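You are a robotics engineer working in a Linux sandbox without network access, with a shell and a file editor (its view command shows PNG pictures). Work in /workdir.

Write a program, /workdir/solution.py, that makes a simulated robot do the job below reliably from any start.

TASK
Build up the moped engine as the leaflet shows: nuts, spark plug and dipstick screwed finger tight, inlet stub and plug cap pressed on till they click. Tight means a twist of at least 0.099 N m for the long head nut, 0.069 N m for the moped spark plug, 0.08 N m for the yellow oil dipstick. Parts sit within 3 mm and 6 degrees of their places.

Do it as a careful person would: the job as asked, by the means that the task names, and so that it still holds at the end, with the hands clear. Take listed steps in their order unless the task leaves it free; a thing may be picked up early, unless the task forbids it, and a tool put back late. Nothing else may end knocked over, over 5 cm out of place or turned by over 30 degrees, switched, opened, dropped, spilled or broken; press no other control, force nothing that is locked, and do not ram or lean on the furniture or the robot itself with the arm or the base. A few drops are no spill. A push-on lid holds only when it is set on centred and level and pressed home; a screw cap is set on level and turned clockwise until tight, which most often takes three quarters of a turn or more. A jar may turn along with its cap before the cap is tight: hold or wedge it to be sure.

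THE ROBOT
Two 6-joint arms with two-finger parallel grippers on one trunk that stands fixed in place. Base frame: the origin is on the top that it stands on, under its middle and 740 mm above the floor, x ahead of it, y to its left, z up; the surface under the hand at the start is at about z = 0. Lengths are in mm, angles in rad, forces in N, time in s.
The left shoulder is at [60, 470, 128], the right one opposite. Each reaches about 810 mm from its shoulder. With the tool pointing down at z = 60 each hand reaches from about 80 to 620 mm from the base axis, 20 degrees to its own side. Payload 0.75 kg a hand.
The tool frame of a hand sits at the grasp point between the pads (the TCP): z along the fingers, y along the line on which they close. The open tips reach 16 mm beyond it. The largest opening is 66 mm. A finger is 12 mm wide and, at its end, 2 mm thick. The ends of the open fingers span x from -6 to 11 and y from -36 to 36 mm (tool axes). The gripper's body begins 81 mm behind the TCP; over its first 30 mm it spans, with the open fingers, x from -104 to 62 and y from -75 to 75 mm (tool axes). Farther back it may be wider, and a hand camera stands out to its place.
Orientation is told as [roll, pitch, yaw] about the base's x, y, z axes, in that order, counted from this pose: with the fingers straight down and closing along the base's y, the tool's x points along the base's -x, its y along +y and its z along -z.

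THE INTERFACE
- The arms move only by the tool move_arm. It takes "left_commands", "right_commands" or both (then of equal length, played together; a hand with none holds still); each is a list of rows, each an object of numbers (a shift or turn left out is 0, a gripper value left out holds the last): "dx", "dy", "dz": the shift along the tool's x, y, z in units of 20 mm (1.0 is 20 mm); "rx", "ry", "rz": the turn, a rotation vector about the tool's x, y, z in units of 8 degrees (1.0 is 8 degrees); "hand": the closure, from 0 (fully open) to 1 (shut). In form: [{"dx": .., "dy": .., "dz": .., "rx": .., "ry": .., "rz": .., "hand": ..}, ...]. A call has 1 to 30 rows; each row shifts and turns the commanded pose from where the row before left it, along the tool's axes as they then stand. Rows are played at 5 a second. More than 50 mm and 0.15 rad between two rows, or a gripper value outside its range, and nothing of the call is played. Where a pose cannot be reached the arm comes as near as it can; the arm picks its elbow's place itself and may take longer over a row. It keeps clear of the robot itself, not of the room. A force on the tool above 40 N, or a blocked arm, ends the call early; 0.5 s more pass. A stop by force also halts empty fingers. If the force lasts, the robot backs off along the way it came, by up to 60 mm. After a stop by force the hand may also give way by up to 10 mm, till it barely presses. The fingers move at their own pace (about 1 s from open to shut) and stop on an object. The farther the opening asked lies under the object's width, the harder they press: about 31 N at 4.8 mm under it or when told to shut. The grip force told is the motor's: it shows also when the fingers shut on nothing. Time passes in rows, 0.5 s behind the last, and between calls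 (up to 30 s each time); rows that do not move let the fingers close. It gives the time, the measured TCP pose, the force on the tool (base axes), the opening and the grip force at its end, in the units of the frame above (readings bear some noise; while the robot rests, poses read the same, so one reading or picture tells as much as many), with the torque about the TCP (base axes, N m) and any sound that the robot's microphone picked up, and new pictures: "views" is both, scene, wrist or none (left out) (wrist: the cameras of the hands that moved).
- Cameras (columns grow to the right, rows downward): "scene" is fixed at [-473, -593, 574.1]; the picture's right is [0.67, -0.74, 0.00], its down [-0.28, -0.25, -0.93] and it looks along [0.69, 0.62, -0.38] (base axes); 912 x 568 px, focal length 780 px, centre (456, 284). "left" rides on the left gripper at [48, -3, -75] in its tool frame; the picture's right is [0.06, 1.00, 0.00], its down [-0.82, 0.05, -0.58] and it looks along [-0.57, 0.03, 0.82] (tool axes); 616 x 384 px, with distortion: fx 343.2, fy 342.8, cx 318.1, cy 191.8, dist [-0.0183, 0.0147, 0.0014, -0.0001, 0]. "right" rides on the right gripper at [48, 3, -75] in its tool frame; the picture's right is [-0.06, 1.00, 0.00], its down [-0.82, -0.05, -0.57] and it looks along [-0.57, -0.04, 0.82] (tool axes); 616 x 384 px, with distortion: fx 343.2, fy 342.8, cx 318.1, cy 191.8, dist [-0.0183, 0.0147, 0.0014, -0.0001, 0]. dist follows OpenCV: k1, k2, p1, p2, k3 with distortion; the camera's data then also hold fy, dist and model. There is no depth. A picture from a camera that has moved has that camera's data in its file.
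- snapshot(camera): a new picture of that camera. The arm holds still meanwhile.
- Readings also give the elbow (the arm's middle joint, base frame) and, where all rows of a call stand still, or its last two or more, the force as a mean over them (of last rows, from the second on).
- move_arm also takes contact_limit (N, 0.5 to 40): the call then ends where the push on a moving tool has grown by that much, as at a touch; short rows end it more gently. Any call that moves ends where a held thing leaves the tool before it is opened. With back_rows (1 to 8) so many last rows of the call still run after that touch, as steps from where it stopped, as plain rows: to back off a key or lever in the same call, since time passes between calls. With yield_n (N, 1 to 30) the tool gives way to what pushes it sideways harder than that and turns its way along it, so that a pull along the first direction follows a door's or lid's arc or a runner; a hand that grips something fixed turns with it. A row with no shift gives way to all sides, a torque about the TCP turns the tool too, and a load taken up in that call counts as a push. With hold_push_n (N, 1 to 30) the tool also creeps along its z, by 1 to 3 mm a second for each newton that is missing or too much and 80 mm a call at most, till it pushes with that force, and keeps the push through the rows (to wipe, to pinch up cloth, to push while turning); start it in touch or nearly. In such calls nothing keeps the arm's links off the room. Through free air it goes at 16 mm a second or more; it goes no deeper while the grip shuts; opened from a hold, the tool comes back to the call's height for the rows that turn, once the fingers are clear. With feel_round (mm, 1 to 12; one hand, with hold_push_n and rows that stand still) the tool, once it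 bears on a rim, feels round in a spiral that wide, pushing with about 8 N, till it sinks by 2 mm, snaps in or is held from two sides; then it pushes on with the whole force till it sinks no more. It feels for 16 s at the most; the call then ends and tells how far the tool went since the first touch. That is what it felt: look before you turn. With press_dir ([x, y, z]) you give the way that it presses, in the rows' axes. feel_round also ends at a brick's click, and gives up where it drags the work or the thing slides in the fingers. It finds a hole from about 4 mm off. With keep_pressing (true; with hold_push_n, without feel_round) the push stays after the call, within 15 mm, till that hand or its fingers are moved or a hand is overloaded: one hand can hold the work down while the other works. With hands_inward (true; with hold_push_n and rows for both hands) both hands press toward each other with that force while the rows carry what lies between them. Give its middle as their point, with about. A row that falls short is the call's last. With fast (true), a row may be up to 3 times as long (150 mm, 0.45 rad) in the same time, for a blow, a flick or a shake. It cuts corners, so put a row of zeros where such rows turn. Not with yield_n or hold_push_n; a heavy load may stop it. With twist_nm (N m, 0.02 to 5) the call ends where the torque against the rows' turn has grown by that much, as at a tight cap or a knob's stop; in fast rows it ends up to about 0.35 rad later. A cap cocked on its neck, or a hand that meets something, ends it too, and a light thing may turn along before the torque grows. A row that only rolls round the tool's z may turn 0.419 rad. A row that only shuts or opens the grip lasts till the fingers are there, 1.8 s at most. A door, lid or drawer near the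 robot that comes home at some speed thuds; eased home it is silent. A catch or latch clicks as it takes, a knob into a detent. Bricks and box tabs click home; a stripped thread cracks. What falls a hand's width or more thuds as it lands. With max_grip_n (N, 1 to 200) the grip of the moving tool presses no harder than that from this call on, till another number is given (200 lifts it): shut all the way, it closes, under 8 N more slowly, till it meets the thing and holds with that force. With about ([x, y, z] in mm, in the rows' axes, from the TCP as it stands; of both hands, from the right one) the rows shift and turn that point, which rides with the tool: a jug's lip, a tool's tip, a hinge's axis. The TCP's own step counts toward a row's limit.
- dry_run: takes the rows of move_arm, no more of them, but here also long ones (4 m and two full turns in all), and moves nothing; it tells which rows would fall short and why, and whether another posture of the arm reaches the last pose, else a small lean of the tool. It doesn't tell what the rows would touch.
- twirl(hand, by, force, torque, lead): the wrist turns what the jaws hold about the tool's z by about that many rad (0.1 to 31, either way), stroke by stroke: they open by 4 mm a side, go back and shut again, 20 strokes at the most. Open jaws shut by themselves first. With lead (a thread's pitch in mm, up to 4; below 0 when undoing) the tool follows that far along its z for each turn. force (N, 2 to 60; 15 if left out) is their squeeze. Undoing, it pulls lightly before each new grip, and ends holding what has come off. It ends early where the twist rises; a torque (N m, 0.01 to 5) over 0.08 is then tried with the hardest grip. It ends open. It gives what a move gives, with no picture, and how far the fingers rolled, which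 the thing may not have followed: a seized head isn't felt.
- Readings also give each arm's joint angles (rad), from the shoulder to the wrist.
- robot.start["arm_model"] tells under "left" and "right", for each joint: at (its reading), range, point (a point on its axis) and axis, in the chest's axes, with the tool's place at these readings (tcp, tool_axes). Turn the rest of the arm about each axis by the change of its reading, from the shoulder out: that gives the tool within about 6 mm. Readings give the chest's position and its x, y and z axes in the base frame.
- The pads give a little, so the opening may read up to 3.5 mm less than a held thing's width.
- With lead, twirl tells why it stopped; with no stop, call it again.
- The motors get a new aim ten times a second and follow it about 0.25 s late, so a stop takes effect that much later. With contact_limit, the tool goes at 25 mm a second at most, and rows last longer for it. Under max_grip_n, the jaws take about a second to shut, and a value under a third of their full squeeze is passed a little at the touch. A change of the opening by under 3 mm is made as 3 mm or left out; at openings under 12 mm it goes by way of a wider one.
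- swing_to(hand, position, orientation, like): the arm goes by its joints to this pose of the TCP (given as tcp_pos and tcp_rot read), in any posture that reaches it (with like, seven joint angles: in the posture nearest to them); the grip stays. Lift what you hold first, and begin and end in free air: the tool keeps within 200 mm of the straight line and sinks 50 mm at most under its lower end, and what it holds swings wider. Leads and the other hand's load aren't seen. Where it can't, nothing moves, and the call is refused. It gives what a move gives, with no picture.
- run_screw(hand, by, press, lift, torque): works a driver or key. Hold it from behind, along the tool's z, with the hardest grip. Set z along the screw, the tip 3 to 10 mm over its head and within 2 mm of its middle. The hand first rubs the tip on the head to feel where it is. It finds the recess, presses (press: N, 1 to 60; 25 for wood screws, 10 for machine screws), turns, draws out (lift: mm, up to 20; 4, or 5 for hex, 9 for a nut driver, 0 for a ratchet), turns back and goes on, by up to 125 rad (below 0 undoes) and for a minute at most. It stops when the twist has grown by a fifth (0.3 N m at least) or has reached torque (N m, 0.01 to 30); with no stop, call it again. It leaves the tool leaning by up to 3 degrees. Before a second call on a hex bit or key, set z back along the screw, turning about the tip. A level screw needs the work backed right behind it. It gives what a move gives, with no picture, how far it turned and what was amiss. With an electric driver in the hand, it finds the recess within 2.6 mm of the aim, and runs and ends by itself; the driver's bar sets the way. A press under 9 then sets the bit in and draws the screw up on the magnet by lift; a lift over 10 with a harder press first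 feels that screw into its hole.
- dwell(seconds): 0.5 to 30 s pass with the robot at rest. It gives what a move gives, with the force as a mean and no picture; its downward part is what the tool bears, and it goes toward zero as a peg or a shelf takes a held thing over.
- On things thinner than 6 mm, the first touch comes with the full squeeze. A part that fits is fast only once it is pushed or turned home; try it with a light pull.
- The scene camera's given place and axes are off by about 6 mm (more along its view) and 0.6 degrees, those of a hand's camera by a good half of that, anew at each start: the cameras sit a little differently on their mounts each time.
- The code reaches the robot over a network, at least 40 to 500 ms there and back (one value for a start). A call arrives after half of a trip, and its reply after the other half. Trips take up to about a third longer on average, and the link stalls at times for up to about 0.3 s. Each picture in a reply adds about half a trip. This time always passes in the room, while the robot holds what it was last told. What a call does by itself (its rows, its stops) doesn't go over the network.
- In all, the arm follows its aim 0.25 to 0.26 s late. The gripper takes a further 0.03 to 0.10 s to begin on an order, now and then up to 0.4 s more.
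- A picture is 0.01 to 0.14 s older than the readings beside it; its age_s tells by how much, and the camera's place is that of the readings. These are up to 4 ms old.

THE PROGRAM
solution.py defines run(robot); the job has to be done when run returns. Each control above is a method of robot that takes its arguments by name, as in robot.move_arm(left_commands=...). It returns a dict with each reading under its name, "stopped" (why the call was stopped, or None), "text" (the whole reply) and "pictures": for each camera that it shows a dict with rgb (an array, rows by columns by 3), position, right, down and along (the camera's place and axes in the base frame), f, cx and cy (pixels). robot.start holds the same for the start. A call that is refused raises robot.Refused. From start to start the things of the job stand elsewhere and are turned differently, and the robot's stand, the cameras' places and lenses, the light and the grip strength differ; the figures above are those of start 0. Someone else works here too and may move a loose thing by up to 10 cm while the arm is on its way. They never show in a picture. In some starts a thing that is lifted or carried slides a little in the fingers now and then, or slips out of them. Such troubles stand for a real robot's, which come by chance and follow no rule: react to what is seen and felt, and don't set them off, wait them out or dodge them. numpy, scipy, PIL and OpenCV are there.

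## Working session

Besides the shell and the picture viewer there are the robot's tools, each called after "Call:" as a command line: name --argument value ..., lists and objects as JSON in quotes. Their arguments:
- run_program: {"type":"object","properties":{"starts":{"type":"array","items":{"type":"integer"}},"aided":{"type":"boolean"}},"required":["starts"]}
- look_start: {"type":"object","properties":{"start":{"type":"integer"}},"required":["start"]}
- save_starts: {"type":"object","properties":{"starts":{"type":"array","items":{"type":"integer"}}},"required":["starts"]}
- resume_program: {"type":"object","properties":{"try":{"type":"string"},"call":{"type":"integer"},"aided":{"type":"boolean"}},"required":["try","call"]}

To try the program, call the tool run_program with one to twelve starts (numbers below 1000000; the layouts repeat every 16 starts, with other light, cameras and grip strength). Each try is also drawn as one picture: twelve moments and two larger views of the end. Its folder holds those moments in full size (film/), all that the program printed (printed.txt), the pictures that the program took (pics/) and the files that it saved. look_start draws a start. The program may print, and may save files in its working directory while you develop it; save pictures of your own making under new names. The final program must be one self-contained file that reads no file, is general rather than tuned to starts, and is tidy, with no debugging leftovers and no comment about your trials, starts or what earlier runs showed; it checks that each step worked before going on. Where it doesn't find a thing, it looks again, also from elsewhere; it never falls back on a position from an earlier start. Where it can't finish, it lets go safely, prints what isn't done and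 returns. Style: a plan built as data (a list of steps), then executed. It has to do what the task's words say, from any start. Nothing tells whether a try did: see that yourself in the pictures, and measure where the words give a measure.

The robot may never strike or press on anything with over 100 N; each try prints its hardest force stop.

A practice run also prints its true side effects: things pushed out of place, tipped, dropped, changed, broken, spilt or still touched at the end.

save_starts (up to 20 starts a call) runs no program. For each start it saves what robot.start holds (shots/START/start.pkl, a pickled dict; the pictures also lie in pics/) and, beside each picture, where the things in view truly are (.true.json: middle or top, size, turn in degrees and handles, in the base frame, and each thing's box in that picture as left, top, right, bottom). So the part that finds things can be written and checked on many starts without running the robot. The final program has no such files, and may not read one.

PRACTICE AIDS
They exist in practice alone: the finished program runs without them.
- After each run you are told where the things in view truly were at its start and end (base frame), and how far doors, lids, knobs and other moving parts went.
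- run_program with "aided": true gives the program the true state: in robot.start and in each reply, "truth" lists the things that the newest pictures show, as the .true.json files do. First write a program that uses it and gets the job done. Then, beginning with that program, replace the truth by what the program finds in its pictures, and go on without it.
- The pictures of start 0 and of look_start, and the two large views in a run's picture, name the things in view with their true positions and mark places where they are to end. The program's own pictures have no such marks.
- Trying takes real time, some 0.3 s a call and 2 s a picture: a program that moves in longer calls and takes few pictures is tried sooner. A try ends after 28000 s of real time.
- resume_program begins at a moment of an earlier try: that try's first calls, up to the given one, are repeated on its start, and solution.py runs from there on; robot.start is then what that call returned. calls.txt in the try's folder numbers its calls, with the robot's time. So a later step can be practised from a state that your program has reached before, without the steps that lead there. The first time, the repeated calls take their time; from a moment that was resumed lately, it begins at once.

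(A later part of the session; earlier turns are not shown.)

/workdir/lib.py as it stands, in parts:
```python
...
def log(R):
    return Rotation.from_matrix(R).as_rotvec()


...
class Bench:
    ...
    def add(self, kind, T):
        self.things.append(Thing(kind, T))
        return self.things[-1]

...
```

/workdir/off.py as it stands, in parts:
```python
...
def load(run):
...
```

```bash
cd /workdir; cat src/80_hands.py src/85_mount.py rec.py exp/e7.py build.py; cat dbg.py dv.py
```

```text
# --------------------------------------------------- taking and passing parts

def refit_held(arm, reach=6.0):
    """Finds from the arm's last picture how its load sits in the fingers, and tells how well that fits."""
    kind, axis = arm.load.kind, arm.held[:3, 2]
    axes = frame(Z, Y, axis)[:3, [1, 2, 0]]
    spread = (1.5, 0.4, 1.5, 0.03, 0.08, 0.2 if kind.turns == 6 or arm.grip.waist.round else 0.03)
    starts = [arm.held @ turn(Z, spin * DEG) for spin in ((0, 20, 40) if kind.turns == 6 else (0,))]
    view = arm.view.in_hand()
    T, quality, _ = max((fit(kind.shape, T, [view], spread, reach, axes=axes, pivot=arm.grip.at) for T in starts),
                        key=lambda result: result[1])
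    arm.held, arm.load.T = T, arm.tool @ T
    return quality


def close_on(arm, part, T, grip):
    """Goes in to a part at pose T, shuts the fingers on it, and gives its pose in the hand."""
    goal = T @ grip.T
    arm.go(goal @ shift(z=-grip.depth - 10))
    arm.settle(goal @ shift(z=-grip.depth - 10), 0.8)
    arm.go(goal, free=False)
    opening = arm.opening
    if apply(inv(goal), arm.tool[:3, 3])[2] > -4:
        arm.set_fingers(0, HOLDS[part.kind].squeeze)
        if grip.width - 7 < arm.width < grip.width + 2.5:
            pivot, planned = pose(grip.at), inv(grip.T)
            off = gap(planned @ pivot, inv(arm.tool) @ T @ pivot) * (1, 0, 1, 0, 1, 0)
            return nudge(planned @ pivot, off) @ inv(pivot)
        arm.set_fingers(opening)
    arm.go(goal @ shift(z=-STANDOFF), free=False)
    raise Trouble(f"the fingers missed the {part.kind.name}")


def hold(arm, part, grip, held):
    arm.load, arm.grip, arm.held, arm.burden = part, grip, held, HOLDS[part.kind].weight
    part.T = arm.tool @ held


def let_go(arm, back=STANDOFF, margin=5):
    """Opens the fingers a little and draws them off the load."""
    tool, width = arm.tool, arm.width
    arm.load, arm.burden = None, 0.0
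    arm.set_fingers(max(width, arm.grip.width) + 2 * margin)
    arm.go(tool @ shift(z=-back), free=False)


def last_look(bench, arm, part, T, grip, spread):
    """Goes to where the hand sets in for a grip on a part at T, and gives the part's pose as seen from there."""
    bench.travel(arm, T @ grip.T @ shift(z=-STANDOFF), look=True)
    screens = bench.screens(arm, part)
    seen, quality, _ = fit(part.kind.shape, T, [arm.view], spread, 5.0, screens)
    if quality < CREDIBLE:
        raise Trouble(f"the {part.kind.name} is not where it was")
    return spun_like(part.kind, seen, T)


def take(bench, arm, part, grip, opening):
    """Picks up a loose part."""
    bench.retire(arm.other)
    arm.set_fingers(opening)
    part.T = upright(part.kind, last_look(bench, arm, part, part.T, grip, (1.5, 1.5, 0.5, 0.02, 0.02, 0.04)))
    part.picked = part.T
    hold(arm, part, grip, close_on(arm, part, part.T, grip))
    arm.go(arm.tool @ shift(z=-STANDOFF), look=True, free=False)
    refit_held(arm)


def hand_over(bench, giver, T, end, grip):
    """Passes the giver's load, held up at pose T, to the other hand."""
    taker, part = giver.other, giver.load
    bench.travel(giver, T @ inv(giver.held), look=True)
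    refit_held(giver)
    taker.set_fingers(grip.width + 12)
    seen = last_look(bench, taker, part, part.T @ end, grip, (1, 1, 1, 0.03, 0.03, 0.03))
    held = close_on(taker, part, seen, grip)
    let_go(giver, back=50)
    hold(taker, part, grip, held)
    bench.retire(giver)
    taker.look()
    refit_held(taker)


def park(bench, arm):
    """Leaves the arm's load on the table where both arms can get at it."""
    part = arm.load
    goal = parking(arm, part.picked, bench.space(arm)) @ inv(arm.held)
    bench.travel(arm, shift(z=12) @ goal)
    arm.settle(shift(z=12) @ goal, 1.0)
    arm.go(shift(z=-1) @ goal, pace=0.6, free=False)
    let_go(arm)
    part.T = upright(part.kind, part.T)


def bring(bench, step):
    """Gets a part for the step into a hand that can mount it, and gives that arm."""
    bare = Space(screens_of(thing for thing in bench.things if thing.mounted or thing.kind in (LEAFLET, STAND)))
    final = {arm: mounting_grips(arm, step, bench.engine, bare) for arm in bench.arms.values()}

    def pick_for(part):
        return best_pick(part, final, Space(screens_of(bench.others(part))), bare)

    part = None
    for _ in range(8):
        arm = next((arm for arm in bench.arms.values() if arm.load), None)
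        if arm is None:
            picks = [(pick, thing) for thing in ([part] if part else bench.things)
                     if thing.kind is step.kind and not thing.mounted and (pick := pick_for(thing))]
            if not picks:
                raise Trouble(f"no hand can get at the {step.kind.name}")
            pick, part = max(picks, key=lambda option: option[0][0])
            bench.locate(pick[1], part)
            pick = pick_for(part)
            if pick:
                _, arm, grip, opening, part.T = pick
                take(bench, arm, part, grip, opening)
            continue
        if arm.grip in final[arm]:
            return arm
        part, holds = arm.load, HOLDS[step.kind]
        place = arm.grip.waist in holds.low and \
            meeting(arm, arm.other, step.kind, arm.held, arm.grip.width, final[arm.other], Space(screens_of(bench.others(part))))
        if place:
            hand_over(bench, arm, *place)
        else:
            park(bench, arm)
    raise Trouble(f"the {step.kind.name} does not get into the right hand")


# ---------------------------------------------------------------- mounting

def guide_of(bench, step):
    return next(thing for thing in bench.things if thing.kind is step.guide and thing.mounted)


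def line_up(bench, arm, step):
    """Looks at the step's guide with the part in hand, and gives the part's seat."""
    bench.retire(arm.other)
    found = best_seat(arm, step, bench.engine, arm.held, min(arm.width + 10, WIDEST), bench.space(arm))
    if found is None:
        raise Trouble(f"the {step.kind.name} cannot be brought to its seat")
    seat, guide = found[1], guide_of(bench, step)
    mouth = apply(inv(guide.T) @ seat, Z * step.entry)
    shape = guide.kind.shape.around(mouth, 75)
    hover = seat @ shift(z=step.entry) @ inv(arm.held)
    asides = [(0, 0), (25, 0)] if step.kind.small else [(0, 0), (0, 85), (0, -85), (40, 0)]
    poses = [shift(z=height) @ hover @ turn(Z, roll * DEG) @ shift(x, y)
             for height in (20, 45) for roll in (0, 35, -35, 70, -70) for x, y in asides]
    views = bench.look_from(arm, poses, shape, guide.T, guide)
    T, quality, _ = fit(shape, guide.T, views, (1.5, 1.5, 1, 0.004, 0.004, 0.015), 4.0, bench.screens(arm, guide, arm.load), pivot=mouth)
    return T @ inv(guide.T) @ seat


def height_over(seat, arm):
    return apply(inv(seat), arm.load.T[:3, 3])[2]


def enter(bench, arm, step, seat):
    """Brings the part onto its guide."""
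    def tool(height, x=0.0, y=0.0):
        return seat @ shift(x, y, height) @ inv(arm.held)

    bench.travel(arm, tool(step.entry + HOVER), look=True)
    refit_held(arm)
    for radius, angle in [(0, 0)] + [(r, a) for r in (0.9, 1.8) for a in range(0, 360, 60)]:
        x, y, _ = radius * heading(angle * DEG)
        arm.go(tool(step.entry + 4, x, y))
        arm.settle(tool(step.entry + 4, x, y), 0.35)
        arm.go(tool(step.entry - 6, x, y), pace=0.6, free=False, look=True)
        refit_held(arm)
        print('enter', radius, angle, apply(inv(seat), arm.load.T[:3, 3]) - Z * step.entry, arm.wrench[:3])
        if height_over(seat, arm) < step.entry - 3:
            return
    raise Trouble(f"the {step.kind.name} does not go in")


def mount(bench, step):
    arm = bring(bench, step)
    checkpoint(bench, 'brought ' + step.kind.name)
    part = arm.load
    seat = line_up(bench, arm, step)
    enter(bench, arm, step, seat)
    checkpoint(bench, 'entered ' + step.kind.name)
    arm.go(seat @ shift(z=step.drop - 2) @ inv(arm.held), pace=0.6, free=False, look=True)
    refit_held(arm)
    print('down', apply(inv(seat), arm.load.T[:3, 3]), arm.wrench[:3])
    if step.fixing == "press":
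        for push in (6, 12, 20, 28):
            if push == 12: arm.set_fingers(0, 200)
            r = arm.go(seat @ inv(arm.held), push=-Z * push, look=True)
            refit_held(arm)
            print('press', push, apply(inv(seat), arm.load.T[:3, 3]), arm.wrench[:3])
        arm.go(arm.tool, free=False)
    if step.fixing == "screw":
        checkpoint(bench, 'set ' + step.kind.name)
        probe(bench, arm, step, seat, *((np.pi, 34, 1.5) if step.kind is DIPSTICK else (5 * np.pi / 3, arm.width + 10, 1.0)), 20)
    else:
        let_go(arm, back=max(STANDOFF, step.entry - step.drop), margin=4)
    part.mounted, part.T = True, frame(seat[:3, 3], seat[:3, 2], part.T[:3, 0])
    views = bench.inspect(arm, part)
    T, q, _ = max((fit(part.kind.shape, shift(z=z) @ part.T, views, (1, 1, 3, 0.05, 0.05, 0.3), 4.0, bench.screens(arm, part)) for z in (-3, 0, 3, 6, 10)), key=lambda r: r[1])
    shot(part.kind.shape, T, views, bench.screens(arm, part), f'seated {q:.2f}')
    print('MOUNTED', step.kind.name, apply(inv(seat), T[:3, 3]), angle_between(T[:3, 2], seat[:3, 2]) / DEG, q)
    checkpoint(bench, 'mounted ' + step.kind.name)


# ---- development only
import pickle, time, traceback, os, sys
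np.set_printoptions(suppress=True,linewidth=200,precision=2)
class Rec:
    def __init__(s,robot,n=0):
        s.r=robot; s.start=robot.start; s.Refused=robot.Refused; s.last=robot.start; s.n=n; s.f=open('log.txt','w'); s.small=open('log.pkl','wb')
    def __getattr__(s,name):
        def f(**kw):
            s.n+=1
            r=getattr(s.r,name)(**kw); s.last=r
            pickle.dump((s.n,name,kw,{k:v for k,v in r.items() if k!='pictures'}),s.small); s.small.flush()
            if name=='snapshot': print(s.n,name,kw,file=s.f,flush=True); return r
            std=('clock','left_','right_','chest','left joints','right joints')
            extra=[l for l in r['text'].split('\n') if l.strip() and not l.startswith(std)]
            h='left' if 'left_commands' in kw or kw.get('hand')=='left' or kw.get('camera')=='left' else 'right'
            opts={k:v for k,v in kw.items() if not k.endswith('commands') and k not in('position','orientation')}
            print(s.n,r['clock'],name,h,len(kw.get(h+'_commands',())),opts,r[h+'_tcp_pos'],r[h+'_ft_force'],r[h+'_wrist_torque'],r[h+'_gripper_width'],r[h+'_gripper_force'],r['stopped'] or '',*extra,file=s.f,flush=True)
            return r
        return f
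REC=None
def note(*a):
    if REC: print('  #',*a,file=REC.f,flush=True)
def shared():
    d={'K'+k.name:k for k in globals().values() if isinstance(k,Kind)}
    for k,h in HOLDS.items():
        for i,w in enumerate([h.top,*h.waists]): d[f'W{k.name}{i}']=w
    d.update({'S'+k.name:k.shape for k in list(d.values()) if isinstance(k,Kind)})
    d.update({f'P{i}':p for i,p in enumerate(PLAN)})
    d['robot']=REC
    return d
def dump(obj,path):
    ids={id(v):k for k,v in shared().items() if v is not None}
    class P(pickle.Pickler):
        def persistent_id(s,o): return ids.get(id(o))
        def reducer_override(s,o):
            if isinstance(o,type) and o.__module__==Arm.__module__ and o.__name__ in globals(): return eval,("__import__('builtins')._G['%s']"%o.__name__,)
            return NotImplemented
    with open(path,'wb') as f: P(f).dump(obj)
def undump(path):
    import builtins; builtins._G=globals(); d=shared()
    class U(pickle.Unpickler):
        def persistent_load(s,k): return d.get(k)
    return U(open(path,'rb')).load()
def checkpoint(bench,tag):
    os.makedirs('ck',exist_ok=True); dump(bench,f'ck/{REC.n}.pkl'); note('checkpoint',REC.n,tag)
    with open('ck/list.txt','a') as f: print(REC.n,tag,file=f)
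def overlay(view,items,centre,half,size=240,text=''):
    uv=view.project(centre); sc=size/2/max(half*view.f/max(view.depth(centre),20),25)
    M=np.array([[sc,0,size/2-sc*uv[0]],[0,sc,size/2-sc*uv[1]]]); im=(255*(cv2.warpAffine(view.rgb,M,(size,size),flags=cv2.INTER_CUBIC)/255.)**.7).astype(np.uint8)
    for shape,T,screens,col in items:
        for p in Edges(shape,T,view,screens).uv[::2]@M[:,:2].T+M[:,2]: cv2.circle(im,(int(p[0]*16),int(p[1]*16)),6,col,-1,cv2.LINE_AA,4)
    im=im[::-1,::-1].copy(); cv2.putText(im,text,(2,12),0,.42,(0,255,0)); return im
_fit,_find,_busy,_count=fit,find,[0],[0]
def shot(shape,T,views,screens,text,extra=None):
    os.makedirs('dbg',exist_ok=True); _count[0]+=1
    pts=apply(T,shape.points); c=(pts.min(0)+pts.max(0))/2; half=np.ptp(shape.points,axis=0).max()*0.62+6
    ims=[overlay(v,[(shape,T,screens,(255,0,255))],c,half,text=f'{REC.n} {text}' if i==0 else '') for i,v in enumerate(views[-3:])]
    if ims: cv2.imwrite(f'dbg/{REC.n:04d}_{_count[0]:03d}.jpg',np.hstack(ims)[:,:,::-1])
    if extra and os.path.exists('/workdir/KEEP'): dump(extra,f'dbg/{REC.n:04d}_{_count[0]:03d}.pkl')
def fit(shape,T,views,spread,reach=4.0,screens=(),axes=np.eye(3),pivot=None):
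    r=_fit(shape,T,views,spread,reach,screens,axes,pivot)
    who=sys._getframe(1).f_code.co_name
    if REC and not _busy[0] and who not in('find_leaflet','<genexpr>','<listcomp>','__init__'):
        p=pose(shape.middle if pivot is None else pivot); d=gap(T@p,r[0]@p)
        note('fit',who,'moved',d[:3].round(1),(d[3:]/DEG).round(1),f'q{r[1]:.2f} n{r[2]:.0f}'); shot(shape,r[0],views,screens,f'{who} {r[1]:.2f}',(shape,T,views,spread,reach,screens,axes,pivot))
    return r
def find(*a,**k):
    _busy[0]+=1
    try: return _find(*a,**k)
    finally: _busy[0]-=1
if 'refit_held' in globals():
    _refit_held=refit_held
    def refit_held(arm,*a,**k):
        before=arm.held; _busy[0]+=1
        try: q=_refit_held(arm,*a,**k)
        finally: _busy[0]-=1
        p=pose(arm.grip.at); d=gap(before@p,arm.held@p); e=gap(inv(arm.grip.T)@p,arm.held@p); v=arm.view.in_hand()
        note('held moved',d[:3].round(1),(d[3:]/DEG).round(1),'off plan',e[:3].round(1),(e[3:]/DEG).round(1),f'q{q:.2f}'); shot(arm.load.kind.shape,arm.held,[v],(),f'held {q:.2f}',(arm.load.kind.shape,before,[v]))
        return q
def begin(robot,make):
    """the bench, fresh or from the checkpoint named in /workdir/RESUME"""
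    global REC
    if robot.start['clock']>0.5:
        path=open('/workdir/RESUME').read().strip(); REC=Rec(robot,int(os.path.basename(path)[:-4])); bench=undump(path)
        for a in bench.arms.values(): a.read(robot.start)
        return bench,True
    REC=Rec(robot); return make(REC),False
def roll(arm,a,dz=0,**o):
    n=int(abs(a)/0.41)+1
    s=shift(z=dz/n)@turn(Z,a/n)
    for _ in range(n): arm.aim=arm.aim@s
    arm.rows([s]*n,**o)
def probe(b,arm,step,seat,stroke,opening,pitch,count=12):
    total=0
    def show(tag):
        print(tag,REC.n,f'{total:.2f} q5={arm.q[5]:.3f}',apply(inv(seat),arm.tool[:3,3]).round(1),arm.wrench[:3],arm.wrench[3:].round(3).tolist(),arm.width,*[l for l in REC.last['text'].split('\n') if l.startswith('heard')])
    show('start')
    part=arm.load; held=arm.held
    h=apply(inv(seat),arm.tool[:3,3])[2]
    def at(h): return frame(apply(seat,Z*h),-seat[:3,2],arm.tool[:3,0])
    arm.go(at(h),push=-3*Z); show('push')
    first=min(stroke,2.7-arm.q[5]); roll(arm,first); total+=first; show('turn')
    h=apply(inv(seat),arm.tool[:3,3])[2]
    for k in range(count):
        arm.go(at(h),free=False); arm.load=None
        arm.set_fingers(opening)
        roll(arm,-min(stroke,(arm.q[5]+2.85)//(np.pi/3)*np.pi/3))
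        arm.go(at(h),look=True); show('set')
        T,q,_=max((fit(part.kind.shape,shift(z=z)@arm.tool@held,[arm.view],(.5,.5,2,.02,.02,.2),4.0,b.screens(arm,part)) for z in (-3,0,3)),key=lambda r:r[1])
        print('   seen',apply(inv(seat),T[:3,3]),q); shot(part.kind.shape,T,[arm.view],b.screens(arm,part),f'{q:.2f}')
        arm.set_fingers(0)
        a=min(stroke,2.9-arm.q[5])
        try: roll(arm,a,pitch*a/2/np.pi,twist_nm=0.12)
        except Trouble as e:
            print(e); show('stopped')
            for j in range(6):
                roll(arm,0.012); show('more')
                if arm.wrench[5]>0.3: break
            break
        total+=a; h-=pitch*a/2/np.pi; show('turn')
    arm.go(at(h),free=False); arm.set_fingers(opening); arm.load=None
    arm.go(arm.tool@shift(z=-30),look=True,free=False)
def run(robot):
    b,resumed=begin(robot,Bench)
    if not resumed: b.survey(); checkpoint(b,'survey')
    for t in b.things:
        if t.mounted and t.kind is REED: t.T=b.engine.T@PLAN[0].seat
    done=sum(t.mounted for t in b.things)-1
    for step in PLAN[done:12]:
        print('==',step.kind.name,REC.n,REC.last.get('clock'))
        try: mount(b,step)
        except Trouble as e: print('TROUBLE',REC.n,e); return
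import sys,glob
src=''.join(open(f).read() for f in sorted(glob.glob('/workdir/src/*.py')))
open('/workdir/lib.py','w').write(src)
if len(sys.argv)>1 and sys.argv[1]!='final':
    open('/workdir/solution.py','w').write(src+open('/workdir/rec.py').read()+open(sys.argv[1]).read())
elif len(sys.argv)>1: open('/workdir/solution.py','w').write(src)
"""dbg.py RUN FROM TO [cols]: montage of the debug crops of calls FROM..TO"""
import sys,glob,cv2,numpy as np
run=sorted(glob.glob(f'/workdir/runs/{sys.argv[1]}*'))[-1]; a,b=int(sys.argv[2]),int(sys.argv[3]); W=int(sys.argv[4]) if len(sys.argv)>4 else 7
t=[]
for f in sorted(glob.glob(run+'/dbg/*.jpg')):
    if a<=int(f.split('/')[-1][:4])<=b:
        im=cv2.imread(f); t+=np.hsplit(im,im.shape[1]//im.shape[0])
while len(t)%W: t.append(t[0]*0)
cv2.imwrite('/tmp/m.png',np.vstack([np.hstack(t[i:i+W]) for i in range(0,len(t),W)])); print(len(t))
"""offline: lib + rec helpers in one namespace"""
exec(open('/workdir/lib.py').read()+open('/workdir/rec.py').read())
```

View /workdir/start0/pics/000_scene.png

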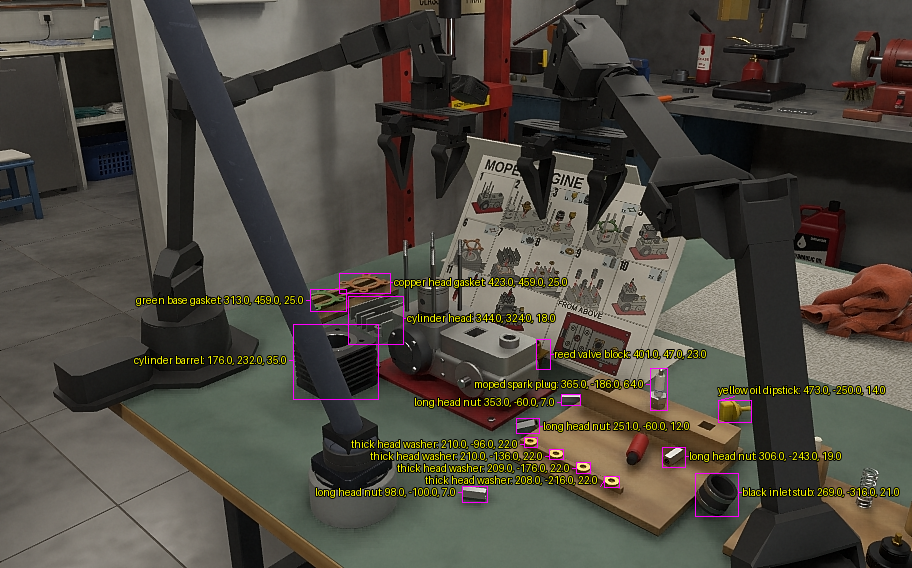

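```bash
cd /workdir; grep -h -o "heard.*" runs/*/log.txt | sort | uniq -c; python3 - <<'E'
import pickle,glob
f=open('runs/016_start1/log.pkl','rb')
seen=set()
while True:
    try: n,name,kw,r=pickle.load(f)
    except EOFError: break
    for k in r:
        if k not in seen: seen.add(k); print(n,name,k,str(r[k])[:80].replace('\n','|'))
E
grep -h -i "stopped\|blocked\|left the" runs/*/log.txt | cut -c1-400 | tail -8
```

```text
      1 heard: snap
54 move_arm stopped None
54 move_arm text clock: 165.8|left_tcp_pos: [270.2, 400.4, 290.3]|left_tcp_rot: [-0.003, 0.0, 0.0
54 move_arm clock 165.8
54 move_arm left_tcp_pos [270.2, 400.4, 290.3]
54 move_arm left_tcp_rot [-0.003, 0.0, 0.0]
54 move_arm left_ft_force [-0.8, -0.3, -0.8]
54 move_arm left_wrist_torque [-0.02, -0.01, 0.02]
54 move_arm left_gripper_width 66.1
54 move_arm left_gripper_force 0.0
54 move_arm left_joint angles [0.316, -0.433, 0.0, 1.785, 0.003, 1.789, 0.318]
54 move_arm left_elbow [-7.9, 492.1, 425.0]
54 move_arm right_tcp_pos [196.8, -234.2, 93.0]
54 move_arm right_tcp_rot [-0.078, 0.186, 1.054]
54 move_arm right_ft_force [0.7, -0.6, 0.7]
54 move_arm right_wrist_torque [0.06, -0.01, 0.0]
54 move_arm right_gripper_width 33.3
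54 move_arm right_gripper_force 0.0
54 move_arm right_joint angles [1.096, -0.047, 0.0, 2.11, -0.073, 1.271, 0.063]
54 move_arm right_elbow [81.1, -428.9, 430.1]
54 move_arm right joints allow a turn about the tool's z of [2.967, -3.142]
54 move_arm chest position [-0.0, 0.0, 128.0]
54 move_arm chest axes [[1.0, 0.0, 0.0], [0.0, 1.0, 0.0], [0.0, 0.0, 1.0]]
56 move_arm left_mean force [-0.14, -0.14, -0.05]
56 move_arm right_mean force [0.04, -0.3, 0.81]
85 move_arm heard snap
93 move_arm left joints allow a turn about the tool's z of [2.967, -3.142]
114 snapshot taken 
124 twirl fingers rolled 3.072
124 twirl strokes 4
124 386.0 twirl right 0 {'hand': 'right', 'by': 20, 'force': 15, 'torque': 0.14, 'lead': 1.0} [301.0, -44.8, 132.0] [0.7, 1.5, 0.2] [-0.02, 0.0, 0.02] 59.4 0.0 it turns too hard, or the strokes slip, at about 0.12 N m fingers rolled: 3.072 strokes: 4 stopped: it turns too hard, or the strokes slip, at about 0.12 N m
161 416.3 move_arm right 8 {'views': 'none', 'twist_nm': 0.12} [303.6, -42.1, 127.8] [0.9, 1.5, 0.7] [-0.05, 0.03, 0.21] 11.5 29.1 stopped in row 3 (right hand): the torque grew by the amount asked; the commanded pose is now the measured one stopped in row 3 (right hand): the torque grew by the amount asked; the commanded pose is now the measured one
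```

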